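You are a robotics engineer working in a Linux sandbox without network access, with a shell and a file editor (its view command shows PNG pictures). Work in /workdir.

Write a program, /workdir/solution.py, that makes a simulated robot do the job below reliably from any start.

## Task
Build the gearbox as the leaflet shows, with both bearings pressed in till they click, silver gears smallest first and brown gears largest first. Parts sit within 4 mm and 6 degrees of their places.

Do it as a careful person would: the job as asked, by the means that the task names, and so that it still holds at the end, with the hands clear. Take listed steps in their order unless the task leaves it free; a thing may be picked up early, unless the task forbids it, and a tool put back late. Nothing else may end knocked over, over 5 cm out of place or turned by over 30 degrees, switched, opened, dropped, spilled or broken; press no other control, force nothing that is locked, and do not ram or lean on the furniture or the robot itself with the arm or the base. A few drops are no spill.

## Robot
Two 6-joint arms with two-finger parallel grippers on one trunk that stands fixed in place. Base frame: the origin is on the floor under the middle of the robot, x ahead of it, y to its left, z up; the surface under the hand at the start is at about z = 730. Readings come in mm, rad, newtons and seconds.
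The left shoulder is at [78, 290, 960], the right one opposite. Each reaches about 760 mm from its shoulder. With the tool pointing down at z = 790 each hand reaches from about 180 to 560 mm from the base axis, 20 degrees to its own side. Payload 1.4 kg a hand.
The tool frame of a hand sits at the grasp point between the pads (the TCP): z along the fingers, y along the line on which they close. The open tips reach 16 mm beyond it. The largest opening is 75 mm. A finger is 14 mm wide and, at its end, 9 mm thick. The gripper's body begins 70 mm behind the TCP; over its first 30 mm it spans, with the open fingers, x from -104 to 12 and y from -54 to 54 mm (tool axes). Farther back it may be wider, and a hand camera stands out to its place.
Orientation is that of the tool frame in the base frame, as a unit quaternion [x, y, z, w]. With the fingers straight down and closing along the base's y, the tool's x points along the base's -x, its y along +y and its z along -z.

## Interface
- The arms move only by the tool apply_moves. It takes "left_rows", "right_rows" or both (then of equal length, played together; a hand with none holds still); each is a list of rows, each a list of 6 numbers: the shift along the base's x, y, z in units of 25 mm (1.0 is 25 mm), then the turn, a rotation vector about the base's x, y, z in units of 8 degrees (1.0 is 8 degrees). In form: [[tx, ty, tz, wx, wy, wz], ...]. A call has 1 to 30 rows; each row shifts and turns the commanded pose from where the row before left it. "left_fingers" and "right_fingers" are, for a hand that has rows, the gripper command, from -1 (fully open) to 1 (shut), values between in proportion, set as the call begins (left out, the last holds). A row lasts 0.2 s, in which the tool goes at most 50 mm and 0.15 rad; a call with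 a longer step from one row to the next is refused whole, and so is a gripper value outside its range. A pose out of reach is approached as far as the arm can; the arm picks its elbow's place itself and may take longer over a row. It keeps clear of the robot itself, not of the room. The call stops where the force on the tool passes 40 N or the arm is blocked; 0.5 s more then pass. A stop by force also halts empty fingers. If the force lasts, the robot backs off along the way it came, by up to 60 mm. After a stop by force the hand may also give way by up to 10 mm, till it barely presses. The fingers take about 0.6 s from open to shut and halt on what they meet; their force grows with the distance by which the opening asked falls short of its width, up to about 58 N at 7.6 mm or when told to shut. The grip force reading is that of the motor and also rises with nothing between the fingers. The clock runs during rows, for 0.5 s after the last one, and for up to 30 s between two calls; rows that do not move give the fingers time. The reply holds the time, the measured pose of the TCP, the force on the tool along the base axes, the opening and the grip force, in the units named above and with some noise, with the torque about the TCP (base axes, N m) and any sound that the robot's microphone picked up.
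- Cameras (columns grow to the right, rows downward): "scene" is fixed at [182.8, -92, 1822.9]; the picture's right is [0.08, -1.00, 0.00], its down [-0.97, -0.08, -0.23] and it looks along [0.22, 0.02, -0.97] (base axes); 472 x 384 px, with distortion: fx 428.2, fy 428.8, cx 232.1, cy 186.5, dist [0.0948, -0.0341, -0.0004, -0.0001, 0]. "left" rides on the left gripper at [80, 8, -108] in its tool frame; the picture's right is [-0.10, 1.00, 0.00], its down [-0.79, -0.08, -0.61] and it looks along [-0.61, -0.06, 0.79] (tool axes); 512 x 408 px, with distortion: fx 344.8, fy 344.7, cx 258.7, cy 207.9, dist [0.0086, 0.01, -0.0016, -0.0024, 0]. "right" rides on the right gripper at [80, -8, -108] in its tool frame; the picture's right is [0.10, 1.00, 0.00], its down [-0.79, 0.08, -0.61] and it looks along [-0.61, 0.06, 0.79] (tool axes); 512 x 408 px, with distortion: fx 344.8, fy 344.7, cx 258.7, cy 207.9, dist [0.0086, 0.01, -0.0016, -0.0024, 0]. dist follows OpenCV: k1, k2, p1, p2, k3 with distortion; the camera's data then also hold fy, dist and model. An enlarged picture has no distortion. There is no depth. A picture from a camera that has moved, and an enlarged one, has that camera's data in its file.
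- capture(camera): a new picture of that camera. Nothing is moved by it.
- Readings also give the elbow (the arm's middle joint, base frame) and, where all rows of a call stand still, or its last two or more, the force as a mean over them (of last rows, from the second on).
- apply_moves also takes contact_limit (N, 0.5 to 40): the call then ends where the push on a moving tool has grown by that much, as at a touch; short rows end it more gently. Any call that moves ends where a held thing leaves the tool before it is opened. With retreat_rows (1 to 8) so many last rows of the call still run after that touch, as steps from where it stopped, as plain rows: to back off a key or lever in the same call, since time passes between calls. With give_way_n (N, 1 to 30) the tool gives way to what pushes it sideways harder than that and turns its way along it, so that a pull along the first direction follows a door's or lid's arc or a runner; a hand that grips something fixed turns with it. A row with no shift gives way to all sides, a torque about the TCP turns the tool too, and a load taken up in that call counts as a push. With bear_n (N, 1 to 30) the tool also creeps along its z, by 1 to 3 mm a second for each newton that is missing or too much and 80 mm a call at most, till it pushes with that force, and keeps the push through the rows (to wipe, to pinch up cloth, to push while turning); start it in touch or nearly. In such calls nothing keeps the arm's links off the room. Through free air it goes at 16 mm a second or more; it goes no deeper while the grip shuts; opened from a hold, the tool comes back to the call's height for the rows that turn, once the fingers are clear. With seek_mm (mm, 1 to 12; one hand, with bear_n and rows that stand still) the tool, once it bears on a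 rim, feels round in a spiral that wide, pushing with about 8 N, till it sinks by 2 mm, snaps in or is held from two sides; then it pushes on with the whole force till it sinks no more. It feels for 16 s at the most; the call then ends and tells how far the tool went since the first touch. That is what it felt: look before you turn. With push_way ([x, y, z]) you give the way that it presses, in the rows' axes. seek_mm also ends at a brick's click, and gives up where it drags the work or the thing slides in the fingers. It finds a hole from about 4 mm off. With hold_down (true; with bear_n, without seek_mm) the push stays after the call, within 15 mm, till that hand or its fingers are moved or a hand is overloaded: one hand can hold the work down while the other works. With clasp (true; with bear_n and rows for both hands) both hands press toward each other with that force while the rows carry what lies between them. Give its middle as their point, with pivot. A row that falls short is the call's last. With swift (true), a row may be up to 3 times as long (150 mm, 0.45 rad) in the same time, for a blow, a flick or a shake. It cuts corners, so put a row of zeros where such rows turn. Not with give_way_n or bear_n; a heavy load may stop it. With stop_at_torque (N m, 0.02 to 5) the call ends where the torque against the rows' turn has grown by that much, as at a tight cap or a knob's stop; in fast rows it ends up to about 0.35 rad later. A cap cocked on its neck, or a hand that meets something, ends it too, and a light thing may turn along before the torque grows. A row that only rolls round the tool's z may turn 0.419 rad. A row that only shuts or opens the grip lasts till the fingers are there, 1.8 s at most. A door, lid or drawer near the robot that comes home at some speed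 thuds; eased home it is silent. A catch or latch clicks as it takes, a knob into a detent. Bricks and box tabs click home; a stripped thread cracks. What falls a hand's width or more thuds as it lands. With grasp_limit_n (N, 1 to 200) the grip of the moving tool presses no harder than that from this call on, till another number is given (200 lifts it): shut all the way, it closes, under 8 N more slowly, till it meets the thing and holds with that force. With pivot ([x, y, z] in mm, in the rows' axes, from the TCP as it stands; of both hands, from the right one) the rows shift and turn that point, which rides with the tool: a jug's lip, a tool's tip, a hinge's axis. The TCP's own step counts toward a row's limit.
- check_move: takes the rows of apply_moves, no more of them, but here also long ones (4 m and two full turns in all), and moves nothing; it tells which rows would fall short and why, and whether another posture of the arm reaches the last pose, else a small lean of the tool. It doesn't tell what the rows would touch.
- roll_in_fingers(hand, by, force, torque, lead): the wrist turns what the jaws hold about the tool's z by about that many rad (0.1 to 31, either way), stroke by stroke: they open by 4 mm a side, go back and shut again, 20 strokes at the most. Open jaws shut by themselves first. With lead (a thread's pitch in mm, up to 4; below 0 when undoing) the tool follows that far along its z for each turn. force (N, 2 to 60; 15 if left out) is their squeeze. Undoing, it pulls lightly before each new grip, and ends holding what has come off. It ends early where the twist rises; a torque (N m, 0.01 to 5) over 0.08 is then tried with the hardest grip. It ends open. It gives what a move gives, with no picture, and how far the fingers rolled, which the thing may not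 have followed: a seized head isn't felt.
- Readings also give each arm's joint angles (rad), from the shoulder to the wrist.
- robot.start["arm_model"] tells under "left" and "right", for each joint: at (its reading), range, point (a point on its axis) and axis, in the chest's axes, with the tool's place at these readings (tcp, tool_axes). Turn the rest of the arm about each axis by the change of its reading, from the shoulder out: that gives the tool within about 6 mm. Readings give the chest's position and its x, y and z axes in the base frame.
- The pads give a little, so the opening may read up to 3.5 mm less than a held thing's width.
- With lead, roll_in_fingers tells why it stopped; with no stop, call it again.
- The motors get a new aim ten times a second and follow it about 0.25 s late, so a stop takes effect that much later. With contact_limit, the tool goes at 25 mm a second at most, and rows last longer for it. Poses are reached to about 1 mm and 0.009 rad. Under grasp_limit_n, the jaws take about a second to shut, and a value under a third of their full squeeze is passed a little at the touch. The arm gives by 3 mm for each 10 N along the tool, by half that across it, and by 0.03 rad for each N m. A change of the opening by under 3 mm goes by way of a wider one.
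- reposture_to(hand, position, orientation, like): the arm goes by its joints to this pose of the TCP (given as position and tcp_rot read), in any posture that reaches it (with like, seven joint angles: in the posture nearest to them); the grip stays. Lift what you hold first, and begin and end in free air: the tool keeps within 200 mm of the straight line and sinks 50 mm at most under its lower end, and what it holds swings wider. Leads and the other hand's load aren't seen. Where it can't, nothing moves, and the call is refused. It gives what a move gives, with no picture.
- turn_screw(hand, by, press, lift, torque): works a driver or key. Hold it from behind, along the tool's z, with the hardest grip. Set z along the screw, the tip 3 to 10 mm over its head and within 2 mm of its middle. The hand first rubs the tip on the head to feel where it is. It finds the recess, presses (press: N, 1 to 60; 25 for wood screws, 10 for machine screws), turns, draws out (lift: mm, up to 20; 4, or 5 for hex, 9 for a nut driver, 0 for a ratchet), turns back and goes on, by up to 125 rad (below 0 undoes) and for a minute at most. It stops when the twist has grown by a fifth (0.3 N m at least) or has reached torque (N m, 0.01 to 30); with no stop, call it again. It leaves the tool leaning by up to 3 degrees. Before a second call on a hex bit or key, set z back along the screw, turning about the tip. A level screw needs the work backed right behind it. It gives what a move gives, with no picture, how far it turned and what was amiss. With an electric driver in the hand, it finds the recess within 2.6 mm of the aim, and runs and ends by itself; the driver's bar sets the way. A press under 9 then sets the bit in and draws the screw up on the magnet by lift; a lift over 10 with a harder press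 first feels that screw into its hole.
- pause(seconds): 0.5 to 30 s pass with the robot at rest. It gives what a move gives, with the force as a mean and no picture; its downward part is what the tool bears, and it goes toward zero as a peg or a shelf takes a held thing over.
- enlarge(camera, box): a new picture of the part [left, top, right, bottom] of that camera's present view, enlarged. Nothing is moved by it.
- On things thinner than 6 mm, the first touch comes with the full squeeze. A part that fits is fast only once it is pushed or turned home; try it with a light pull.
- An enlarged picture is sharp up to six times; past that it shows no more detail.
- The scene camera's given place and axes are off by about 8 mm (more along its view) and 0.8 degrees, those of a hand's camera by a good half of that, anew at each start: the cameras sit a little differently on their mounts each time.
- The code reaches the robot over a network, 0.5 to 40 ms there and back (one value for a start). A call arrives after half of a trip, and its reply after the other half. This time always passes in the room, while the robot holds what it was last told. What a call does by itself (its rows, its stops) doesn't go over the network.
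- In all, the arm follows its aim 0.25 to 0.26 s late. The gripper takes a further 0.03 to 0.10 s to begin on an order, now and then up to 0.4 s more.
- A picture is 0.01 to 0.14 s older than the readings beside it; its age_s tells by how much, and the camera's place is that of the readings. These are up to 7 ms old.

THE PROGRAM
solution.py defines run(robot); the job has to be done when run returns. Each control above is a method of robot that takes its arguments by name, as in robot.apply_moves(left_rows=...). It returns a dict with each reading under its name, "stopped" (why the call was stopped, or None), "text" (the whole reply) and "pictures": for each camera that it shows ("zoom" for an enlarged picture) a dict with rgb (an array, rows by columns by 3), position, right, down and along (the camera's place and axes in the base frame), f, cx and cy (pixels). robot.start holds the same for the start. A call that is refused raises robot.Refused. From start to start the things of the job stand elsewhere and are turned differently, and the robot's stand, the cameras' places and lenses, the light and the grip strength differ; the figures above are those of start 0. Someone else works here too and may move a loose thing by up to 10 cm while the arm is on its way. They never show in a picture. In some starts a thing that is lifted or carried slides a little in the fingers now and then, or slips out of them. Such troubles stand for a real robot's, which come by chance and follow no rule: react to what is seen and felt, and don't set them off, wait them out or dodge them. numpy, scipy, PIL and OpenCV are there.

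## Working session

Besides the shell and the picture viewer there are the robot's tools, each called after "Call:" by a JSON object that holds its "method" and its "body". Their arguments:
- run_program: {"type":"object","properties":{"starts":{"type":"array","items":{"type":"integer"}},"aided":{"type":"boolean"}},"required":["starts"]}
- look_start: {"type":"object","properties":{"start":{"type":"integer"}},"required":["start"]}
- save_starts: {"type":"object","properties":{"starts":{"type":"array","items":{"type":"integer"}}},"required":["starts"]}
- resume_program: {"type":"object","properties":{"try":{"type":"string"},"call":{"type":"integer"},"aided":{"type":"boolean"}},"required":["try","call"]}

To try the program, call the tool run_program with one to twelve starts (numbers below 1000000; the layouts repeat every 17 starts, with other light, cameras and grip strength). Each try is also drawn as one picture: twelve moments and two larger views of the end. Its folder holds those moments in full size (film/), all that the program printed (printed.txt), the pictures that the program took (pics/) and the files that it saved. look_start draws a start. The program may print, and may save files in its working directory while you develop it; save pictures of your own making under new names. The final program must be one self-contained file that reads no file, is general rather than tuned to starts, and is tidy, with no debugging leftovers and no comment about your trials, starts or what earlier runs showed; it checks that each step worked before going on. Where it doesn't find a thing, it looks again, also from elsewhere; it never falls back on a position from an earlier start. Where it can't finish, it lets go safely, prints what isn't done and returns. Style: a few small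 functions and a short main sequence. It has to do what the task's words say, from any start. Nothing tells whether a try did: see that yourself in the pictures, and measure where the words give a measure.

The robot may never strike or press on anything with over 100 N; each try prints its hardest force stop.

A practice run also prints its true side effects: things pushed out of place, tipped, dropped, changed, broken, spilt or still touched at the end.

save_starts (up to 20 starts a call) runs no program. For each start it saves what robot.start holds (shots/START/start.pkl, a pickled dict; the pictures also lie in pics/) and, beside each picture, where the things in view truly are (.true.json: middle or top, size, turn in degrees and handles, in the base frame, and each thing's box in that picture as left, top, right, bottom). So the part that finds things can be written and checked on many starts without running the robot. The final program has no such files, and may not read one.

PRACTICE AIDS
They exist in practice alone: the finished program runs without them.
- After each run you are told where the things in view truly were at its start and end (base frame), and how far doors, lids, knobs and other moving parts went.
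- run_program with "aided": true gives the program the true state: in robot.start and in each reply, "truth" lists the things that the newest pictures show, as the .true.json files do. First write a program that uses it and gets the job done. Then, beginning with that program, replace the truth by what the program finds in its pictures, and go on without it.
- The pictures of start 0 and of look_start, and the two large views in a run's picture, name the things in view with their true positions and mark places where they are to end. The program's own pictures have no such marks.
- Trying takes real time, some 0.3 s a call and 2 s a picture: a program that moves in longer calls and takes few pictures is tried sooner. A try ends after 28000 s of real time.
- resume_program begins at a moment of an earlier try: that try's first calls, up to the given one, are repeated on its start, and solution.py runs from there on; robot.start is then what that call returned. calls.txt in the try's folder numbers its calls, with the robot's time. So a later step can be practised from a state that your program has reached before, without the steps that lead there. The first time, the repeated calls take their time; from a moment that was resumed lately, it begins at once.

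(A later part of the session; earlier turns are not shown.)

```bash
cd /workdir; sed -n 521,1010p solution.py
```

```text
class View:
    """One enlarged picture, with the pose of its camera."""

    def __init__(self, picture, camera):
        self.rgb, self.f, self.camera = np.ascontiguousarray(picture["rgb"]), picture["f"], camera
        self.lens = np.array([[self.f, 0, picture["cx"], 0], [0, self.f, picture["cy"], 0], [0, 0, 1, 0]])
        image = cv2.GaussianBlur(np.sqrt(self.rgb.astype(np.float32) / 255 + 0.02), (0, 0), 1.0)
        self.slope = gx, gy = cv2.Sobel(image, -1, 1, 0, scale=1 / 8), cv2.Sobel(image, -1, 0, 1, scale=1 / 8)
        power = (gx * gx + gy * gy).mean(2) + 1e-12
        soft = sum(cv2.GaussianBlur(slope, (0, 0), 3) ** 2 for slope in self.slope).mean(2)
        crisp = np.maximum(power - soft, 0)
        self.faint = float(np.clip(2 * np.sqrt(np.quantile(power, 0.4)), 0.003, 0.006))
        self.field = np.dstack([(gx * gx - gy * gy).mean(2), (2 * gx * gy).mean(2), power])
        self.field *= (crisp / (crisp + self.faint ** 2) / power)[..., None]
        self.hide([])

    @property
    def eye(self):
        return self.camera[:3, 3]

    def hide(self, lumps):
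        """Leaves out what these convex lumps cover."""
        self.shown = np.ones(self.rgb.shape[:2], np.float32)
        for lump in lumps:
            hull = cv2.convexHull(self.pixels(lump).clip(-9999, 9999).astype(np.int32))
            cv2.fillConvexPoly(self.shown, hull, 0)
        self.shown = cv2.erode(self.shown, np.ones((7, 7)), borderValue=0)
        field = self.field * self.shown[..., None]
        self.levels = [np.dstack([cv2.GaussianBlur(field[..., :2], (0, 0), blur), self.shown])
                       for blur in (3.0, 1.5, 0.3)]

    def pixels(self, points):
        image = carry(self.lens @ inv(self.camera), points)
        return image[..., :2] / np.maximum(image[..., 2:], 1)

    def on_plane(self, pixels, z):
        rays = np.c_[(pixels - self.lens[:2, 2]) / self.f, np.ones(len(pixels))] @ self.camera[:3, :3].T
        return self.eye + rays * ((z - self.eye[2]) / np.minimum(rays[:, 2], -0.05))[:, None]

    def trace(self, edges, poses):
        """Pixel places and pixel directions of the edges, for each pose."""
        matrix = (self.lens @ inv(self.camera) @ poses).astype(np.float32)
        edges = edges.astype(np.float32)
        point, way = matrix[..., :3] @ edges[:, :3].T + matrix[..., 3:], matrix[..., :3] @ edges[:, 3:].T
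        u, v = (point[:, axis] / np.maximum(point[:, 2], 1) for axis in (0, 1))
        return u, v, way[:, 0] - u * way[:, 2], way[:, 1] - v * way[:, 2]

    def sights(self, thing, poses):
        """For each pose, the direction to the eye in the thing's frame."""
        return (unit(self.eye - carry(poses, thing.middle))[:, None] @ poses[:, :3, :3])[:, 0]

    def cosines(self, thing, poses):
        return thing.cosine(self.sights(thing, poses))

    def rate(self, thing, poses, level=2, most=400):
        """For each pose, how well the picture shows the thing's edges there, from 0 to 1."""
        poses = thing.facing(poses, self.eye)
        sights, shares = self.sights(thing, poses), []
        for group, edges in enumerate(thing.outline):
            chosen = RANDOM.permutation(len(edges))[:most // len(thing.outline)]
            visible = thing.visible(group, sights)[:, chosen]
            u, v, du, dv = self.trace(edges[chosen], poses)
            field = sample(self.levels[level], u, v) * visible[..., None]
            match = (field[..., 0] * (dv * dv - du * du) - field[..., 1] * 2 * du * dv) / (du * du + dv * dv + 1e-9)
            shares.append(match.sum(1) / np.maximum(field[..., 2].sum(1), thing.shown * visible.sum(1) + 1e-3))
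        shares[2:] = [share + 0.3 * sights[:, 2] ** 6 for share in shares[2:]]      # little texture shows end on
        return thing.overall(np.maximum(shares, 0.01), sights) if level else np.mean(shares, 0)

    def offsets(self, pixels, normals, reach):
        """How far along its normal the nearest clear edge lies from each pixel, and how sure that is."""
        steps = np.arange(-reach - 1, reach + 1.1, 0.5)
        u, v = (pixels[:, axis, None] + steps * normals[:, axis, None] for axis in (0, 1))
        gx, gy = (sample(slope, u, v) for slope in self.slope)
        nx, ny = normals[:, 0, None, None], normals[:, 1, None, None]
        across, along = norm(gx * nx + gy * ny, axis=2) / 1.73, norm(gy * nx - gx * ny, axis=2) / 1.73
        inner = across[:, 1:-1]
        peak = (inner > across[:, :-2]) & (inner >= across[:, 2:]) & (inner > 2 * along[:, 1:-1])
        merit = peak * inner / (inner + 0.01) * np.exp(-(steps[1:-1] / reach) ** 2)
        row, best = np.arange(len(pixels)), merit.argmax(1) + 1
        before, top, after = across[row, best - 1], across[row, best], across[row, best + 1]
        offset = steps[best] + 0.25 * (before - after) / np.minimum(before - 2 * top + after, -1e-9)
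        weight = (merit.max(1) > 0) * top ** 2 / (top ** 2 + self.faint ** 2) * sample(self.shown, u, v).min(1)
        return np.where(weight > 0, offset, 0), weight

    def snap(self, thing, placed, reaches=(3, 2, 2), stiffness=10.0):
        """Draws the thing's edges onto those of the picture; stiffness holds its turn back."""
        for reach in reaches:
            placed = thing.facing(placed, self.eye)
            sight = self.sights(thing, placed[None])
            edges = np.vstack([edges[thing.visible(group, sight)[0]] for group, edges in enumerate(thing.outline[:2])])
            if len(edges) < 10:
                break
            u, v, du, dv = (values[0] for values in self.trace(edges, placed[None]))
            normals = unit(np.c_[-dv, du])
            offset, weight = self.offsets(np.c_[u, v], normals, reach)
            local = carry(inv(self.camera) @ placed, edges[:, :3])
            pull = np.c_[normals, -(normals * local[:, :2]).sum(1) / local[:, 2]] * self.f / local[:, 2:]
            pull, about = pull @ self.camera[:3, :3].T, carry(placed, thing.middle)
            slope = np.c_[pull, np.cross(carry(placed, edges[:, :3]) - about, pull)]
            step = np.zeros(6)
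            for _ in range(4):
                trust = weight / (1 + ((offset - slope @ step) / (0.3 * reach)) ** 2)
                step = np.linalg.solve(slope.T @ (slope * trust[:, None]) + np.diag([0.01] * 3 + [stiffness] * 3),
                                       slope.T @ (trust * offset))
            placed = nudged(placed, about, step[:3], np.degrees(step[3:]))
        return placed

    def scatter(self, thing, poses, pixels):
        """The poses, each jolted so that the thing's edges move by about so many pixels."""
        about = carry(poses, thing.middle)
        ray = about - self.eye
        step = pixels * norm(ray[0]) / self.f
        noise = RANDOM.normal(size=(len(poses), 7)) * step * RANDOM.random((len(poses), 1))
        return nudged(poses, about, noise[:, :3] + ray * noise[:, 6:] / thing.size * 0.7,
                      np.degrees(noise[:, 3:6] / thing.size) * (1.6, 1.6, 1))

    def climb(self, thing, poses, rounds, likely):
        """Lets each guess climb to a better score, and thins them out from round to round."""
        for level, pixels, brood, keep in rounds:
            family = self.scatter(thing, np.repeat(poses, brood, 0), pixels)
            family[::brood] = poses
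            scores = self.rate(thing, family, level, 120 + 60 * level) * likely(family)
            scores = scores.reshape(-1, brood)
            poses = family[np.arange(len(poses)) * brood + scores.argmax(1)][np.argsort(-scores.max(1))[:keep]]
        return poses

    def fit(self, thing, poses, likely):
        """The best pose near these guesses, with its score first."""
        poses = poses[np.argsort(-self.rate(thing, poses, 0, 100))[:30]]
        poses = self.climb(thing, poses, ((0, 4, 20, 20), (1, 3, 25, 12), (1, 2, 40, 8), (1, 1.5, 40, 4)), likely)
        poses = np.array([self.snap(thing, guess, (4, 3, 2, 2)) for guess in poses])
        scores = self.rate(thing, poses)
        return scores.max(), poses[scores.argmax()]

    def follow(self, thing, placed, slack):
        """The score and pose of the thing, which should be within about slack mm of the given pose."""
        def likely(poses):
            """Seen from the side, a flatter outline would fit any streaks, so its tilt has to stay."""
            sideways = 1 - abs(self.cosines(thing, placed[None]))
            return 1 / (1 + (sideways * tilt_of(inv(placed) @ poses) / 12) ** 2)

        count = int(min(300 + 20 * slack ** 2, 5000))
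        spread = RANDOM.normal(size=(count, 6)) * RANDOM.random((count, 1)) ** 0.5
        poses = nudged(placed, carry(placed, thing.middle), 0.7 * slack * spread[:, :3],
                       min(slack * 15 / thing.size, 4) * spread[:, 3:])
        guesses = [self.fit(thing, poses, likely)[1], placed]
        guesses += [self.snap(thing, guess, (16, 12, 8, 5, 3, 2, 2)[2 * (slack < 8):]) for guess in guesses]
        scores = self.rate(thing, np.array(guesses), most=2000)
        best = np.argmax(scores * likely(np.array(guesses)))
        return scores[best], guesses[best]

    def colour_share(self, thing, poses):
        """For each pose, the share of the thing's face that has the thing's colour."""
        if thing.colour is None:
            return np.ones(len(poses))
        u, v = np.moveaxis(self.pixels(carry(poses, thing.patches)), -1, 0)
        red, green, blue = np.moveaxis(sample(self.rgb, u, v).astype(np.float32) + 1, -1, 0)
        yellowish = green - blue > 0.25 * (red - blue)
        brown = (blue < 0.45 * red) & (green < 0.7 * red) & yellowish
        is_red = (green < 0.62 * red) & ~yellowish
        shown = sample(self.shown, u, v)
        right = {"brown": brown, "red": is_red, "silver": blue > 0.6 * red, "shiny": ~brown & ~is_red}[thing.colour]
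        return (right * shown).sum(1) / (shown.sum(1) + 0.5)

    def believes(self, thing, score, placed):
        """Whether the thing is there. Seen from the side, its face mirrors too much to tell its colour."""
        cosine, steep = self.cosines(thing, placed[None])[0], thing.strayed and tilt_of(placed) > 40
        mirrors = (cosine < thing.steepest + 0.1 or steep and thing.colour == "silver"
                   or thing.steepest < 0 and score > 0.6)
        coloured = mirrors or self.colour_share(thing, placed[None])[0] > 0.5
        return coloured and cosine > thing.steepest - 0.2 and score + thing.shade * steep > thing.good

    def in_line(self, point, thing):
        """Whether the point lies on the thing, as the picture has it."""
        return norm(np.cross(thing.marks() - self.eye, unit(point - self.eye)), axis=1).min() < 12

    def spots(self, thing, count):
        """Random spots where edges are dense, and the heading along which the edges run there."""
        field = cv2.GaussianBlur(self.field, (0, 0), 9)
        busy = (field[..., 2] - thing.curved * norm(field[..., :2], axis=2)) * self.shown
        weight = np.maximum(busy - 0.12, 0).ravel() ** 2 + 1e-9
        v, u = np.divmod(RANDOM.choice(busy.size, count, p=weight / weight.sum()), busy.shape[1])
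        grain = np.arctan2(field[v, u, 1], field[v, u, 0]) / 2
        pixels, along = np.c_[u, v] + RANDOM.random((count, 2)), np.c_[-np.sin(grain), np.cos(grain)]
        return pixels, heading(self.on_plane(pixels + along, TABLE) - self.on_plane(pixels, TABLE))

    def candidates(self, thing, allowed, floor, count=8000):
        """Fits of the thing at rest so high over the table, each with its score."""
        def likely(poses):
            return thing.resting(poses, floor) * (self.cosines(thing, poses) > thing.steepest)

        pixels, grain = self.spots(thing, count)
        for rests in thing.rests(grain + RANDOM.normal(0, 4, count) + RANDOM.choice((0, 180), count)):
            middle = carry(rests, thing.middle)
            heights = middle[:, 2] - thing.clearance(rests) + floor + RANDOM.normal(3, 5 + floor / 10, count)
            poses = pose(self.on_plane(pixels, heights) - middle) @ rests
            able = (self.colour_share(thing, poses) > 0.3) & (likely(poses) > 0)
            poses = poses[able & allowed(thing, carry(poses, thing.middle), floor)]
            if not len(poses):
                continue
            poses = poses[np.argsort(-self.rate(thing, poses, 0, 60))]
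            poses = poses[apart(thing, poses, 5)[:100]]
            poses = self.climb(thing, poses, ((0, 5, 20, 50), (0, 4, 25, 30), (1, 3, 30, 20), (1, 3, 30, 12)), likely)
            for guess in poses[apart(thing, poses, 20)[:2]]:
                score, placed = self.fit(thing, self.scatter(thing, np.repeat(guess[None], 100, 0), 3), likely)
                if likely(placed[None])[0] > 0.3 and self.believes(thing, score + 0.1, placed):
                    yield score, placed

    def search(self, thing, allowed=lambda *_: True, floors=(0,)):
        """Likely poses of the thing, the best first, each with its score."""
        found = [find for floor in floors for find in self.candidates(thing, allowed, floor)]
        found.sort(key=lambda find: -find[0])
        return [found[index] for index in apart(thing, np.reshape([placed for _, placed in found], (-1, 4, 4)), 12)]


def apart(thing, poses, step):
    """The index of the first of the poses in each square of this size."""
    squares = np.floor(carry(poses, thing.middle)[:, :2] / step) @ (1, 1e4)
    return np.sort(np.unique(squares, return_index=True)[1])


# ---------------------------------------------------------------- an arm

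DETAIL = 4.5                # pixels to the mm, at the most
SLAB = (170, 893)           # x and z of the front edge of the trunk, on which the arms stand
BULK = np.array([(x, y, z, 0) for x in (-104, 12) for y in (-54, 54) for z in (-70, -100)]      # the hand, as balls
                + [(0, 54, -30, 0), (0, -54, -30, 0), (80, 0, -108, 0), (80, 0, -135, 0)]
                + [(-44, 0, -110, 55), (-44, 0, -167, 50)], float)
FINGER = ((16, -7, 8), (4, -28, 8), (-12, -44, 15), (-60, -80, 28))     # z, the x of its back, its thickness
TIPS = np.array([[0.0, 0, 12]])
MIDDLE = np.array([400, 0, TABLE])                      # of the work
DOUBTS = np.repeat([8, 3, 2, 1.5, 1], [3, 3, 1, 6, 3])  # how large each of the error_terms may be


def camera_pose(picture):
    result = pose(picture["position"])
    result[:3, :3] = Rotation.from_matrix(np.c_[picture["right"], picture["down"], picture["along"]]).as_matrix()
    return result


def hand_lumps(opening):
    """The fingers' sections, the gripper's body and its camera, as lumps of eight corners in the tool frame."""
    cuts = np.array([[(x, opening / 2 + y, z) for x in (back, 7) for y in (0, thick)] for z, back, thick in FINGER])
    body = [(x, y, z) for x in (-108, 16) for y in (-58, 58) for z in (-66, -130)]
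    faces = ((64, -102), (64, -142)), ((89, -102), (105, -122))
    camera = [(x, y, z) for face in faces for y in (-26, 26) for x, z in face]
    fingers = [np.vstack(ends) * (1, side, 1) for ends in zip(cuts, cuts[1:]) for side in (1, -1)]
    return fingers + [np.array(body, float), np.array(camera, float)]


class Arm:
    """One arm with its camera. Its readings are corrected by what the pictures have shown."""

    def __init__(self, robot, name):
        self.robot, self.name, self.reply = robot, name, robot.start
        self.side = 1 if name == "left" else -1
        self.base = np.array([60.0, 300.0 * self.side, 960.0])
        picture = robot.start["pictures"][name]
        self.f, self.centre = picture["f"], np.array([picture["cx"], picture["cy"]])
        self.read_camera = camera_pose(picture)
        self.mount = self.read_mount = inv(self.read_tool()) @ self.read_camera
        self.errors, self.doubts, self.rest_error = np.zeros(len(DOUBTS)), np.diag(DOUBTS ** 2), np.zeros(6)
        self.gauged, self.bumps = False, 0
        self.clicks = 0                         # bearings heard to snap in, less those heard to pop out
        self.held, self.grip = None, None       # the part in the fingers, and its pose in the tool frame
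        self.spoilt = False                     # whether this hold has had its chance

    def read_tool(self):
        rotation = Rotation.from_quat(self.reply[self.name + "_tcp_rot"]).as_rotvec(degrees=True)
        return pose(self.reply[self.name + "_position"], rotation)

    @property
    def opening(self):
        return self.reply[self.name + "_width"]

    @property
    def bears(self):
        """Whether the tool presses down harder than friction would explain."""
        return self.reply[self.name + "_force"][2] > 14

    @property
    def tool(self):
        return self.corrected(self.read_camera @ inv(self.mount))

    def corrected(self, tool, way=1):
        """Where the tool truly is at this reading or, the other way, what is read where it truly is."""
        return nudged(tool, tool[:3, 3], *np.split(way * (self.error_terms(tool) @ self.errors + self.rest_error), 2))

    def skeleton(self, tools):
        """The wrist's place, and the directions outward, to the left and along the link that carries it."""
        wrist = carry(tools, (-44, 0, -166.7))
        out = unit((wrist - self.base) * (1, 1, 0))
        left = np.cross(UP, out)
        return wrist, out, left, unit(np.cross(left, np.cross(tools[..., :3, 2], left)))

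    def bends(self, tools):
        """The span from the shoulder to that link, and the angles of the shoulder and the elbow in rad."""
        wrist, out, _, link = self.skeleton(tools)
        arm = wrist - 73.7 * link - self.base
        far, high = dot(arm, out) - 20, arm[..., 2]
        span = np.hypot(far, high)
        bend = np.arccos(np.clip((span ** 2 - 264 ** 2 - 252.2 ** 2) / (2 * 264 * 252.2), -1, 1))
        return span, np.arctan2(far, high) - np.arctan2(252.2 * np.sin(bend), 264 + 252.2 * np.cos(bend)), bend

    def error_terms(self, tool):
        """How the tool is shifted and turned by errors in the arm's stand, its joints' zeros and its camera's mount."""
        wrist, out, left, link = self.skeleton(tool)
        tcp, own, shoulder, lean = tool[:3, 3], tool[:3, :3].T, self.base + 20 * out, self.bends(tool)[1]
        elbow = shoulder + 264 * (np.sin(lean) * out + np.cos(lean) * UP)
        axes = [(MIDDLE, UP), (self.base, UP), (shoulder, left), (elbow, left), (wrist - 73.7 * link, left),
                (wrist, np.cross(left, link)), (wrist, own[2])] + [(tcp, axis) for axis in own]
        turns = [np.r_[np.radians(np.cross(axis, tcp - point)), axis] for point, axis in axes]
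        return np.vstack([np.c_[np.vstack([np.eye(3), own]), np.zeros((6, 3))]] + turns).T

    def learn(self, true_tool):
        """A step of a Kalman filter for the errors. What they don't explain holds till the arm travels on."""
        read = self.read_camera @ inv(self.mount)
        terms, error = self.error_terms(read), np.r_[(true_tool - read)[:3, 3], rotation_of(true_tool @ inv(read))]
        gain = self.doubts @ terms.T @ inv(terms @ self.doubts @ terms.T + np.diag([4] * 3 + [0.3] * 3))
        self.errors = self.errors + gain @ (error - terms @ self.errors)
        self.doubts = self.doubts - gain @ terms @ self.doubts
        self.rest_error = error - terms @ self.errors

    def strain(self, tools):
        """How near the joints are to their ends, and the hand to the trunk: 0 is easy, above 1 is out of reach."""
        tools = nudged(tools, MIDDLE, -self.errors[:3], -self.errors[6] * UP)
        (_, out, left, link), (span, shoulder, bend) = self.skeleton(tools), self.bends(tools)
        x, z, ahead = tools[..., :3, 0], tools[..., :3, 2], np.cross(left, link)
        nod = np.pi - np.arctan2(dot(z, out), -z[..., 2]) - shoulder - bend - 0.24
        roll = np.arctan2(dot(np.cross(ahead, x), z), dot(ahead, x))
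        beyond = carry(tools, BULK[:, :3])[..., ::2] - SLAB
        gap = (norm(np.maximum(beyond, 0), axis=-1) + np.minimum(beyond.max(-1), 0) - BULK[:, 3]).min(-1)
        return np.max([(span - 470) / 44, (200 - span) / 60, (abs(nod) - 1.3) / 0.2, (abs(roll) - 1.5) / 0.48,
                       (shoulder - 1.6) / 0.4, (-0.5 - shoulder) / 0.5, (abs(dot(z, left)) - 0.5) / 0.45,
                       (38 - gap) / 30, 0 * span], axis=0)

    def send(self, rows, **options):
        """Plays rows given in mm and degrees, and notices a part that has slipped out. Tells what stopped them."""
        rows = (np.array(rows, float) / ((25,) * 3 + (8,) * 3)).tolist()
        self.note(self.robot.apply_moves(**{self.name + "_rows": rows}, **options))
        part = self.held
        if part and self.opening < 0.4 * part.width:
            self.open(part.width + 14)
            raise Lost(part)
        return self.reply["stopped"]

    def note(self, reply):
        """Takes over the readings and the sounds of a reply."""
        self.reply = reply
        self.read_camera = self.read_tool() @ self.read_mount
        heard = reply["text"].partition("heard:")[2].partition("\n")[0]
        self.clicks += heard.count("snap") - heard.count("pop")

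    def rest(self, seconds):
        self.note(self.robot.pause(seconds=seconds))

    def polar(self, tool):
        """The tool's heading, distance and height from the arm's base, and three angles of its wrist."""
        spoke = tool[:3, 3] - self.base
        wrist = Rotation.from_matrix((turn("z", -heading(spoke)) @ tool @ DOWN)[:3, :3]).as_euler("YXZ", degrees=True)
        return np.r_[heading(spoke), norm(spoke[:2]), spoke[2], wrist]

    def from_polar(self, values):
        angle, far, high, pitch, side, roll = np.transpose(values)
        spoke = pose(self.base) @ turn("z", angle) @ pose(np.stack([far, 0 * far, high], -1))
        return spoke @ turn("y", pitch) @ turn("x", side) @ turn("z", roll) @ DOWN

    def arc(self, target, dip, count):
        """Poses on an arc round the arm's base to the target. It swings while it is drawn in, and rises early.
        Half way, it is drawn in farther by the dip."""
        start, end = (self.polar(self.corrected(tool, -1)) for tool in (self.tool, target))
        outward, upward = np.sign(end - start)[1:3]
        bow = 0.9 * np.array([outward, -outward, upward] + [-outward] * 3) * (end - start) - (0, 4 * dip, 0, 0, 0, 0)
        share = (1 - np.cos(np.linspace(0, np.pi, count + 1)))[:, None] / 2
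        return self.from_polar(start + share * (end - start) + share * (1 - share) * bow)

    def move(self, target, pace=1.0, dip=0):
        """Goes along the arc to the target in as few rows as the pace allows."""
        for count in range(1, 200):
            path = self.arc(target, dip, count)
            rows = np.c_[np.diff(path[:, :3, 3], axis=0), rotation_of(path[1:] @ inv(path[:-1]))]
            if norm(rows[:, :3], axis=1).max() < 42 * pace and norm(rows[:, 3:], axis=1).max() < 8.3:
                break
        for first in range(0, count, 30):
            if self.send(rows[first:first + 30]):
                self.bumps += 1
                raise (Setback if self.bumps < 4 else GiveUp)(f"the {self.name} arm was stopped on its way")

    def travel(self, target, pace=1.0):
        """A move through free air, after which the arm has come to rest. Tells whether it got there."""
        stretched = max(self.strain(target), self.strain(self.tool)) > 0.6
        self.rest_error = np.zeros(6)
        for leeway in (12, 25):
            dip = min((0, 20, 40), key=lambda dip: max(self.strain(self.arc(target, dip, 20)).max(), 0.6) + dip / 500)
            self.move(target, pace * (0.5 if stretched else 1), dip)
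            self.rest(2.0 if stretched else 0.5)
            if norm((target - self.tool)[:3, 3]) < leeway:
                return True
        return False

    def nudge(self, goal, limit=14, exact=False):
        """A slow move, which ends at a touch. An exact one always arrives from the same side,
        so that the friction in the joints always holds the tool back alike."""
        loop = np.r_[4 * self.skeleton(goal)[2] + 8 * UP, 0, 0, 0] * exact
        step = np.r_[(goal - self.tool)[:3, 3], rotation_of(goal @ inv(self.tool))] + loop
        count = int(min(max(norm(step[:3]) / 4.5, norm(step[3:]) / 3) + 1, 26))
        self.send([step / count] * count + [0 * loop, 0 * loop, -loop / 2, -loop / 2] * exact, contact_limit=limit)
        if self.strain(self.tool) > 0.6:
            self.rest(1.5)

    def touch_down(self, level):
        """Sinks in small steps till the tool, which should come to a stand near this level, sinks no more."""
        heights = [np.inf] * 4
        while len(heights) < 20 and heights[-1] > level - 12:
            self.send([(0, 0, -1.5, 0, 0, 0)] * 2, contact_limit=7)
            heights.append(self.tool[2, 3])
            steps = 4 if heights[-1] > level + 8 else 2
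            if heights[-1 - steps] - heights[-1] < 1.2 * steps or self.bears and steps == 2:
                return

    def bear_down(self, force, **options):
        self.send(np.zeros((10, 6)), bear_n=force, push_way=[0, 0, -1], **options)

    def open(self, opening):
        if self.held:
            self.held.pose, self.held = self.tool @ self.grip, None
        self.send(np.zeros((3, 6)), **{self.name + "_fingers": max(1 - opening / 37.5, -1)})

    def shut(self, part):
        """Grips the part, which the pads centre and square."""
        grip = inv(self.tool) @ part.pose
        pinch, axis = carry(grip @ part.roll, (0, 0, part.grip_height)), (grip @ part.roll)[:3, 2]
        square = np.degrees(np.cross(axis, unit(axis * (1, 0, 1))))
        self.held, self.grip, self.spoilt = part, nudged(grip, pinch, pinch * (0, -1, 0), square), False
        self.send(np.zeros((5, 6)), **{self.name + "_fingers": 1})
        if not -4 < self.opening - part.width < 0.4:
            self.open(part.width + 14)
            raise Setback(f"the fingers did not shut on the {part.name} alone")

    def held_lumps(self, tool):
        return [carry(tool @ self.grip, lump) for lump in self.held.body()] if self.held else []

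    def lumps(self):
        *fingers, body, _ = hand_lumps(self.opening)
        return [carry(self.tool, lump) for lump in fingers + [body[::2]]] + self.held_lumps(self.tool)

    def park(self):
        home = self.from_polar(np.array([45.0 * self.side, 200, 40, 0, 0, 0]))
        if norm((home - self.tool)[:3, 3]) > 40:
            self.move(home)

    def view_poses(self, point, distance, swing, pitch):
        """Tool poses from which the camera has the point in the free half of its picture, and how ill each suits."""
        aside, lean, extra = np.reshape(np.meshgrid(range(-60, 61, 20), range(0, 50, 5), range(0, 200, 10)), (3, -1))
        tools = turn("z", heading(point - self.base) + swing + aside) @ turn("y", -lean) @ DOWN
        sight = unit(np.array([0, -0.3, 1])) @ self.mount[:3, :3].T
        ahead = np.outer(distance + extra, sight) + self.mount[:3, 3]
        tools[:, :3, 3] = point - dot(tools[:, :3, :3], ahead[:, None])
        back = carry(tools, self.mount[:3, 3]) - point
        past_trunk = point[0] + back[:, 0] * np.clip((SLAB[1] - point[2]) / back[:, 2], 0, 1) - SLAB[0]
        cost = abs(lean - pitch) + abs(aside) + extra / 3 + (30 - past_trunk).clip(0)
        return tools, cost + 1000 * (self.strain(tools) - 0.5).clip(0) + 1e4 * (tools[:, 2, 3] < SAFE + 16)

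    def sees(self, part, placed, grazing=0.17):
        """Whether the part, at this pose, is in the camera's picture and not seen too much from the side."""
        local = inv(self.tool @ self.mount) @ placed
        sight = unit(carry(local, part.middle))
        inside = all(abs(sight[:2]) < (0.65 * sight[2], 0.52 * sight[2]))
        return inside and part.cosine(-sight @ local[:3, :3]) > part.steepest - grazing

    def look(self, points=None, width=100):
        """A picture of at least that width, enlarged round the points or else round the upper middle."""
        middle = np.array([256.0, 0])
        if points is not None:
            local = carry(inv(self.tool @ self.mount), points)
            pixels = local[:, :2] / np.maximum(local[:, 2:], 20) * self.f + self.centre
            middle = (pixels.min(0) + pixels.max(0)) / 2
            finest = 512 * self.f / DETAIL / local[:, 2].mean()
            width = min(max(*np.ptp(pixels, axis=0) * (1, 1.25), width, finest), 510)
        size = np.array([width, width / 1.25])
        corner = np.clip(middle - size / 2, 0, (512, 408) - size)
        picture = self.robot.enlarge(camera=self.name, box=np.r_[corner, corner + size].round().tolist())
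        picture = picture["pictures"]["zoom"]
        self.read_camera = camera_pose(picture)
        view = View(picture, self.tool @ self.mount)
        view.hide(self.lumps())
        return view

    def gauge_fingers(self):
        """Finds where the fingers truly are for the camera. Tells whether they were seen."""
```

```bash
cd /workdir; sed -n 1011,1420p solution.py
```

```text
        fingers = Fingers(self.opening)
        view = self.look(carry(self.tool, np.vstack(fingers.outline)[:, :3]))
        view.hide([])
        guesses = self.tool @ pose(RANDOM.normal(0, 4.5, (3000, 3)))
        guesses = guesses[np.argsort(-view.rate(fingers, guesses, 0))[:6]]
        fits = np.array([view.snap(fingers, guess, (8, 5, 3, 2, 2), 1e12) for guess in guesses])
        scores = view.rate(fingers, fits)
        if scores.max() > fingers.good:
            self.mount, self.gauged = inv(fits[scores.argmax()]) @ view.camera, True
        return self.gauged


# ---------------------------------------------------------------- what is on the table

GRID = np.array([[1.0, 0, 0], [0, 1, 700], [0, 0, 1]])      # from the table's x and y to a map's pixels
GRID_SIZE = (1100, 1400)
GRID_X, GRID_Y = np.meshgrid(*(np.arange(GRID_SIZE[axis], dtype=np.float32) - GRID[axis, 2] for axis in (0, 1)))


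def map_values(image, points):
    u, v = np.moveaxis(points[..., :2] + GRID[:2, 2] + 0.5, -1, 0).astype(int)
    return image[v.clip(0, GRID_SIZE[1] - 1), u.clip(0, GRID_SIZE[0] - 1)]


def footprint(lump):
    return cv2.convexHull(np.round(lump[:, :2] + GRID[:2, 2]).astype(np.int32))


class Bench:
    """The arms, and what they have seen of the housing, the parts and the table."""

    def __init__(self, robot):
        self.arms = [Arm(robot, "left"), Arm(robot, "right")]
        self.busy = self.arms[0]
        self.housing, self.parts = Housing(), leaflet_parts()
        self.clutter = np.ones(GRID_SIZE[::-1], np.float32)

    def use(self, arm):
        """Makes room for this arm."""
        for other in self.arms:
            if other is not arm:
                other.park()
        self.busy = arm
        return arm

    def nearest_arm(self, point):
        return self.use(min(self.arms, key=lambda arm: norm(point - arm.base)))

    def seat(self, part):
        return self.housing.pose @ part.seat

    def stack(self, y):
        """The parts on the axis at this y of the housing that are in it, from the bottom up."""
        return [part for part in self.parts if part.seat[1, 3] == y and (part.fitted or part.placed)]

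    def loose(self):
        """Whether there is a bearing in the housing that has not clicked, or has popped out since."""
        return sum(arm.clicks for arm in self.arms) < sum(part.fitted or part.placed for part in self.parts[:2])

    def next_part(self):
        waiting = [part for part in self.parts if part.in_the_way] + [part for part in self.parts if not part.fitted]
        return self.busy.held or next(iter(waiting), None)

    def neighbours(self, part):
        """The loose parts that lie close to this one, the closest first."""
        hull = carry(part.pose, part.hull)[:, None]
        gaps = {other: norm(carry(other.pose, other.hull) - hull, axis=2).min() for other in self.parts
                if other is not part and other.pose is not None and not other.fitted}
        return sorted((other for other in gaps if gaps[other] < 25), key=gaps.get)

    def off_seat(self, part):
        """How far from its place the part was last seen: under 1 it sits, under 4 it is nearly in.
        It can't lie too deep, so that counts for little."""
        x, y, z = part.place - carry(self.seat(part), part.middle)
        return max(norm((x, y, max(z, z / 3))) / 3, tilt_of(part.pose) / 5)

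    def may_rest(self, part, points, floor):
        """Whether the points lie where the parts are laid out or may have rolled to or,
        for a raised floor, over the housing."""
        x, y, _ = np.moveaxis(points - self.housing.pose[:3, 3], -1, 0)
        if floor:
            return (abs(x) < 85) & (abs(y) < 125)
        return (-200 < x) & (x < 325) & (abs(y) < 430 + 50 * part.strayed) & ((abs(x) > 45) | (abs(y) > 90))

    def face(self, arm, point, distance, swing=0.0, pitch=0.0):
        """Brings the arm's camera before the point, or as near there as it gets."""
        tools, cost = self.use(arm).view_poses(point, distance, swing, pitch)
        if self.housing.pose is not None:
            x, y, z = np.moveaxis(carry(tools, np.vstack(hand_lumps(75))), -1, 0)
            cost += 10 * (self.housing.fence(x, y, 20) - z).max(1).clip(0, 100)
        try:
            arm.travel(tools[cost.argmin()])
        except Setback as setback:
            print(f"Looking from here, as {setback}.")

    def look(self, arm, thing=None, margin=0.0, width=100, placed=None):
        """A picture round the thing, in which the hand and what is built up above the thing don't count."""
        points = None if thing is None else carry(thing.pose if placed is None else placed, thing.hull)
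        if margin:
            points = np.vstack([points + margin * step for step in np.vstack([np.eye(3), -np.eye(3)])])
        view = arm.look(points, width)
        level = np.vstack(thing.lumps())[:, 2].max() if thing in self.parts else TABLE
        built = [lump for part in self.parts if part.fitted and part is not thing for lump in part.lumps()]
        built += self.housing.lumps() if thing in self.parts else []
        above = [np.maximum(lump, (-1e4, -1e4, level)) for lump in built if lump[:, 2].max() > level + 3]
        view.hide(arm.lumps() + above)
        return view

    def sight_housing(self, arm, slack, expected=None):
        """Looks at the housing and corrects the arm's readings by it. Tells whether it was seen."""
        housing, bar = self.housing, self.housing.good - 0.1 * (expected is None)
        expected = housing.pose if expected is None else expected
        view = self.look(arm, housing, slack, placed=expected)
        housing.seen_from(carry(inv(expected), view.eye))
        score, seen = view.follow(housing, expected, slack)
        if score > bar:
            housing.pose = pose(np.r_[seen[:2, 3], TABLE]) if housing.pose is None else housing.pose
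            arm.learn(housing.pose @ inv(seen) @ arm.tool)
        return score > bar

    def find_housing(self, arm):
        """Searches for the housing from one place after another, and checks a find from close up."""
        for x, y in ((400, 0), (340, 100), (460, -100), (460, 100), (340, -100), (400, 0)):
            point = np.array([x, y, TABLE]) if self.housing.pose is None else self.housing.place
            self.face(arm, point, 420, y / 10)
            if arm.gauged or arm.gauge_fingers():
                self.housing.seen_from(1e4 * UP)
                if any(self.sight_housing(arm, 6, seen) for _, seen in arm.look(None, 510).search(self.housing)):
                    return self.calibrate(arm)
        raise Setback(f"the {arm.name} hand's camera did not find the housing and its own fingers")

    def calibrate(self, arm):
        """Sights the housing in several postures, so that the arm's errors show."""
        for distance, swing, pitch in ((320, 0, 0), (260, 45, 0), (260, 35, 30), (260, -35, 30), (260, -45, 0)):
            self.face(arm, self.housing.place, distance, swing * arm.side, pitch)
            self.sight_housing(arm, 15)

    def track(self, arm, part, slack, grace=0.13):
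        """Looks closely at the part where it should be, and tells whether it is there."""
        view = self.look(arm, part, slack + 6)
        score, seen = view.follow(part, part.pose, slack)
        expected = [part.place] + ([carry(self.seat(part), part.middle)] if part.placed else [])
        near = norm(carry(seen, part.middle) - expected, axis=1).min() < slack + 3
        if view.believes(part, score + grace * near, seen) and part.clearance(seen) > -24:
            part.pose, part.score = part.steadied(seen, np.eye(4)), score
            return True
        return False

    def scan(self, arm, view, parts, lead=0.0):
        """Searches the picture for these parts, and enters the best find of each."""
        anywhere = (0, 10, 30, 55, 80) if self.parts[2].fitted else (0, 10, 30)
        laid_out = (0, 0, 0) if len(parts) < 4 else (0,)
        finds = [(score, part, seen) for part in parts
                 for score, seen in view.search(part, self.may_rest, anywhere if part.strayed else laid_out)]
        for score, part, seen in sorted(finds, key=lambda find: -find[0]):
            if part in parts and self.enter(arm, view, part, score, seen, lead):
                parts = [other for other in parts if other is not part]

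    def enter(self, arm, view, part, score, seen, lead):
        """Believes a find, unless another thing explains it better, and tells whether it does.
        One at a new place is checked from close up, and has to lead the old one's score by so much."""
        middle, before, known = carry(seen, part.middle), (part.pose, part.score), part.pose is not None
        same = known and norm(part.place - middle) < 30 and tilt_of(inv(part.pose) @ seen) < 25
        rivals = [other for other in self.parts + [self.housing] * isinstance(part, Shaft)
                  if other is not part and other.pose is not None and view.in_line(middle, other)]
        coloured = view.colour_share(part, seen[None])[0] > 0.5
        beneath = [rival for rival in rivals if part.strayed and (coloured or rival.fitted)]
        if any(score < (part.good + 0.07 if rival in beneath else rival.score) for rival in rivals):
            return False
        if known and score < max(part.good, 0 if same else part.score - 0.15):
            return False
        bar = max(part.score + lead if known else 0, part.good + 0.05 if beneath else 0)
        part.pose = seen
        if not (same and not part.doubtful or self.track(arm, part, 3, 0) and part.score > bar):
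            part.pose, part.score = before
            return False
        for rival in rivals:
            if not rival.fitted and norm(rival.place - middle) < 0.7 * (rival.radius + part.radius):
                rival.pose = None
        return True

    def note_clutter(self, view, middle, radius):
        """Enters the picture's strong edges round this point in the map of the table."""
        to_picture = (view.lens @ inv(view.camera) @ pose((0, 0, TABLE + 6)))[:, [0, 1, 3]] @ inv(GRID)
        layers = np.dstack([cv2.GaussianBlur(view.field[..., 2] ** 10 * view.shown, (0, 0), 1), view.shown])
        layers = cv2.warpPerspective(layers, to_picture, GRID_SIZE, flags=cv2.INTER_LINEAR | cv2.WARP_INVERSE_MAP)
        fresh = (layers[..., 1] > 0.9) & (np.hypot(GRID_X - middle[0], GRID_Y - middle[1]) < radius)
        self.clutter[fresh] = cv2.dilate(layers[..., 0], np.ones((5, 5)))[fresh]

    def clear_round(self, part):
        """Takes the part's own edges off the map, and draws straight rims on where it hides them."""
        own = np.zeros_like(self.clutter)
        for lump in part.lumps():
            cv2.fillConvexPoly(own, footprint(lump), 1)
        own = cv2.dilate(own, cv2.getStructuringElement(cv2.MORPH_ELLIPSE, (13, 13))) > 0
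        self.clutter[own] = 0
        left, top = np.maximum(part.place[:2] + GRID[:2, 2] - 130, 0).astype(int)
        window = np.s_[top:top + 260, left:left + 260]
        patch = self.clutter[window].copy()
        for end in np.round(20 * circle(1, 0, 72)[:36, :2]).astype(int):
            stroke = cv2.line(np.zeros((41, 41), np.uint8), 20 - end, 20 + end, 1)
            rims = cv2.dilate(cv2.erode(patch, stroke), stroke, iterations=2)
            self.clutter[window] = np.maximum(self.clutter[window], rims * own[window])

    def outlooks(self, near):
        """Points of the table to look at, each with the distance, swing and pitch; first those round this place."""
        for angle in ((0, 0), (50, 25), (-50, 25), (0, 30), (-100, 25)) * (near is not None):
            yield np.r_[near[:2], TABLE + 10], 280, *angle
        for shift, *angle in ((0, 0, 0), (-60, 40, 0), (45, -40, 0), (20, 0, 25)):
            cells = [self.housing.pose[:3, 3] + (x + shift, y * side + shift * side / 2, 0) for side in (1, -1)
                     for x, y in ((-60, 90), (-60, 270), (90, 270), (240, 270), (240, 90), (90, 90))]
            for cell in cells if near is None else sorted(cells, key=lambda cell: norm(cell - near)):
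                yield cell, 340, *angle

    def survey(self, wanted, near=None, least=0):
        """Looks over the table from at least so many places, till the wanted parts are found."""
        for count, (point, distance, swing, pitch) in enumerate(self.outlooks(near)):
            bar = 0.06 if count < least + 14 else -1
            if count >= least and all(part.pose is not None and part.score > part.good + bar for part in wanted):
                return
            arm = self.nearest_arm(point)
            self.face(arm, point, distance, swing * arm.side, pitch)
            view = self.look(arm, width=300)
            self.note_clutter(view, point, 160)
            view.hide(arm.lumps())
            alike = [part.colour for part in wanted if part.strayed]
            self.scan(arm, view, [part for part in self.parts if part.pose is None or part in wanted and part.doubtful
                                  or part.colour in alike and not part.fitted])

    def find_again(self, part):
        """Looks for a part that has gone: in its seat, if it may have fallen there, and all over the table."""
        if part.last_place is not None and norm((part.last_place - self.seat(part)[:3, 3])[:2]) < 30:
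            part.pose = self.seat(part)
            self.face(self.busy, part.place, 250)
            if self.sight_housing(self.busy, 12) and self.track(self.busy, part, 25):
                part.placed = True
                return
            part.pose = None
        self.survey([part], part.last_place, least=part.steps // 2)
        if part.pose is None:
            raise GiveUp(f"the {part.name} was not found")
        part.placed = self.off_seat(part) < 4


# ---------------------------------------------------------------- planning

# Distances from a thing, each with the price of coming that close.
MARGINS = ((0, HOPELESS), (2, 15), (4, 6), (8, 2), (16, 1), (28, 0.5))
# Styles of taking a part: the price, the play of the open fingers, their skew, and whether they grip high up.
STYLES = ((0, 14, 0, False), (6, 7, 0, False), (10, 12, 8, False), (10, 12, -8, False),
          (16, 12, 0, True), (20, 7, 0, True), (24, 10, 8, True), (24, 10, -8, True))


def skin(corners, step):
    """Points all over the surface of a lump of eight corners."""
    points = np.reshape(corners, (2, 2, 2, 3)).astype(float)
    for axis in range(3):
        first, last = np.moveaxis(points, axis, 0)
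        points = np.moveaxis(np.linspace(first, last, int(norm(last - first, axis=-1).max() / step) + 2), 0, axis)
    outer = np.ones(points.shape[:3], bool)
    outer[1:-1, 1:-1, 1:-1] = False
    return points[outer]


def hand_points(opening):
    """Points on the fingers and their way in, the gripper's body and its camera, in the tool frame."""
    way_in = [(x, side * (opening / 2 - 4), 16) for x in (-6, 0, 6) for side in (1, -1)]
    return np.vstack([skin(lump, step) for lump, step in zip(hand_lumps(opening), [7] * 4 + [11] * 4)] + [way_in])


def raised(tools, height):
    return pose(np.multiply.outer(height, (0, 0, 1))) @ tools


def aloft(arm, tools, points):
    """The poses, raised till the points are at a safe height, and drawn back as suits the arm and its camera."""
    lift = np.maximum(SAFE - carry(tools, points)[..., 2].min(-1, keepdims=True), 0)
    back, inward = tools[..., :3, 2] * (-1, -1, 0), unit((arm.base - tools[..., :3, 3]) * (1, 1, 0))
    options = np.array([pose(lift * ((0, 0, 1) + slope * back) + pull * inward) @ tools
                        for pull in (0, 20, 40, 60) for slope in (0.8, 0.4, 0)])
    best = np.maximum(arm.strain(options), 0.6).argmin(0)
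    return np.take_along_axis(options, best[None, ..., None, None], 0)[0]


class Relief:
    """Height maps of all that the hand must not touch, grown by each of the margins."""

    def __init__(self, bench, but, later=False):
        """With later, it is as it will be when the turn of the part that is left out has come."""
        lumps, shaky = bench.housing.lumps(), []
        for index, part in enumerate(bench.parts):
            placed = bench.seat(part) if later and index < bench.parts.index(but) else part.pose
            if part is not but and placed is not None:
                lumps += [carry(placed, lump) for lump in part.body()]
                if isinstance(part, Shaft) and placed is part.pose and not part.fitted and tilt_of(placed) < 30:
                    shaky.append(carry(placed, part.height * UP))       # it topples at a touch
        self.maps, self.clutter = [], bench.clutter
        farthest = abs(but.place - bench.housing.place)[1] + 40 if but.strayed else 0
        for margin, _ in MARGINS:
            self.maps.append(bench.housing.fence(GRID_X, GRID_Y, margin, farthest))
            berths = [top + circle(8 + margin, 12 + 2 * margin, 8)[:, :3] for top in shaky]
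            for lump in sorted(lumps + berths, key=lambda lump: lump[:, 2].max()):
                cv2.fillConvexPoly(self.maps[-1], footprint(lump), lump[:, 2].max())
                cv2.polylines(self.maps[-1], [footprint(lump)], True, lump[:, 2].max(), 2 * margin + 1)

    def cost(self, points):
        """For each set of points, how close it comes to things, and how cluttered the table is under it."""
        close = sum(price * (points[..., 2] < map_values(heights, points)).any(-1)
                    for heights, (_, price) in zip(self.maps, MARGINS))
        low = np.clip((TABLE + 30 - points[..., 2]) / 20, 0, 1)
        return close + 10 * (map_values(self.clutter, points) * low).max(-1)


def strain_cost(arm, tools, rise):
    """How hard it is for the arm to reach the poses, and to rise from them by so much."""
    strain = np.maximum(arm.strain(tools), arm.strain(raised(tools, rise)))
    return 30 * np.maximum(strain - 0.3, 0) ** 2 + 1.5 * strain + HOPELESS * (strain > 1)


def effort(arm, relief, tools, opening, rise):
    """The cost of coming down on each pose from so much above it."""
    cost = strain_cost(arm, tools, rise)
    able, points = cost < HOPELESS, hand_points(opening)
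    if able.any():
        near = raised(tools[able], rise)
        high = aloft(arm, near, points[::5])
        between = 0.6 * near + 0.4 * high
        on_fingers = points[:, 2] > -62
        cost[able] += sum(relief.cost(carry(tools[able], points[share])) for share in (~on_fingers, on_fingers))
        cost[able] += 0.3 * relief.cost(carry(between, points[::2]))
        cost[able] += HOPELESS * (np.maximum(arm.strain(high), arm.strain(between)) > 1)
    return cost


def seat_effort(bench, arm, relief, part, holds):
    """For each hold, the least cost of taking the part to its seat, and the pose it then has there."""
    seats = bench.seat(part) @ turn("z", np.arange(0, 360, 10 if part.round else 180))
    tools = raised(seats[:, None] @ holds, part.lowered)
    cost = effort(arm, relief, tools, part.width + 8, part.entry - part.lowered)
    sights = np.linspace(arm.mount[:3, 3], np.outer((-1, 0, 1), (0, part.radius, 0)) + TIPS, 20)[:-4].reshape(-1, 3)
    cost += relief.cost(carry(raised(tools, part.entry - part.lowered), sights)).clip(0, 6)     # a post hides the part
    blind = part.measure(holds)[0] > 44        # the camera would not see the housing
    return cost.min(0) + part.hold_cost(holds) + HOPELESS * blind, seats[cost.argmin(0)]


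def onward_cost(bench, arm, relief, part, detour):
    """For each way of holding the part, the cost of taking it to its seat, or of setting it down to take it anew."""
    holds = part.holds()[0]
    return np.minimum(seat_effort(bench, arm, relief, part, holds)[0], detour * (1 + part.hold_cost(holds) / 50))


def plan_pick(bench, part, later=False):
    """The best way to take the part: its cost, the arm, the tool's pose in the part's frame and the fingers' play."""
    relief, plans = Relief(bench, part, later), []
    onward = [onward_cost(bench, arm, relief, part, part.detour) for arm in bench.arms]
    for price, play, skew, high in STYLES:
        if any(plan[0] < price for plan in plans):
            break
        holds = part.holds(skew=skew)
        tools = raised(part.pose, max(-part.clearance(part.pose), 0) + high * part.spare) @ holds
        price += tilt_of(tools @ DOWN) / 30
        for tool in part.tried:
            price += 10 * np.exp(-(angle_between(tools, tool) / 25) ** 2 - (norm(part.place - tool[:3, 3]) / 60) ** 2)
        for arm, rest in zip(bench.arms, onward):
            cost = effort(arm, relief, tools, part.width + play, part.rise(part.pose))
            cost += price + rest + angle_between(tools, arm.tool) / 60
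            plans.append((cost.min(), arm, holds.reshape(-1, 4, 4)[cost.argmin()], play))
    return min(plans, key=lambda plan: plan[0])


def plan_retake(bench, part, places):
    """For each of these poses of the part, the least cost of taking it there and onward, and the tool's pose."""
    relief, holds, costs, tools = Relief(bench, part, True), part.holds(), [], []
    under_table = carry(places[0] @ holds, hand_points(part.width + 14)[::3])[..., 2].min(-1) < TABLE
    holds, under_table = (values[::3 if part.round else 1] for values in (holds, under_table))
    for arm in bench.arms:
        onward = onward_cost(bench, arm, relief, part, 30) + HOPELESS * under_table
        for best in np.argsort(onward, axis=None)[:8]:
            tools.append(places @ holds.reshape(-1, 4, 4)[best])
            costs.append(onward.flat[best] + strain_cost(arm, tools[-1], 30))
    return np.min(costs, 0).clip(0, 90), np.array(tools)[np.argmin(costs, 0), np.arange(len(places))]


def plan_spot(bench, arm, part, laid):
    """The cost and the tool's pose of setting the held part down at the best free place, to be taken again there."""
    relief = Relief(bench, part)
    room = cv2.distanceTransform(((bench.clutter < 0.3) & (relief.maps[0] <= TABLE)).astype(np.uint8), cv2.DIST_L2, 5)
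    _, fields, sizes, _ = cv2.connectedComponentsWithStats((room > 8).astype(np.uint8))
    room *= (sizes[:, -1] > 20000)[fields]      # a small field is the top of something
    spots = bench.housing.pose[:3, 3] + [(x, y, 0) for x in range(-80, 240, 16) for y in range(-320, 340, 16)]
    spots = spots[np.argsort(-map_values(room, spots))[:300]]
    places = (pose(spots)[:, None] @ turn("z", np.arange(0, 360, 20)) @ laid).reshape(-1, 4, 4)
    grips, hand = turn("z", np.arange(0, 360, 5)) @ inv(arm.grip), hand_points(part.width + 14)
    cost, again = plan_retake(bench, part, places)
    for points in (carry(places, part.hull[::3]), carry(again, hand[::9])):
        cost += np.maximum(28 - (map_values(room, points) + (points[..., 2] - TABLE - 25).clip(0)).min(1), 0) ** 2 / 25
    tools = places @ (grips[(laid @ grips)[:, 2, 2].argmin()] if part.round else grips[0])
    drop = max(TABLE - carry(tools[0], hand)[:, 2].min() - 2, 0)     # where the hand would meet the table first
    tools = raised(tools, drop + 3)
    best = np.argsort(cost + strain_cost(arm, tools, 30) + 3 * RANDOM.random(len(cost)))[:500]
    cost = cost[best] + effort(arm, relief, tools[best], part.width + 14, 30) + drop ** 2 / 4
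    cost += Relief(bench, part, True).cost(carry(again[best], hand)).clip(0, 30)
    return cost.min(), raised(tools[best[cost.argmin()]], -3)



# ---------------------------------------------------------------- handling a part

def steer(arm, aim, points, tolerance, tries=5):
    """Looks and moves in turn till these points of the tool are over those of the pose that aim gives.
```

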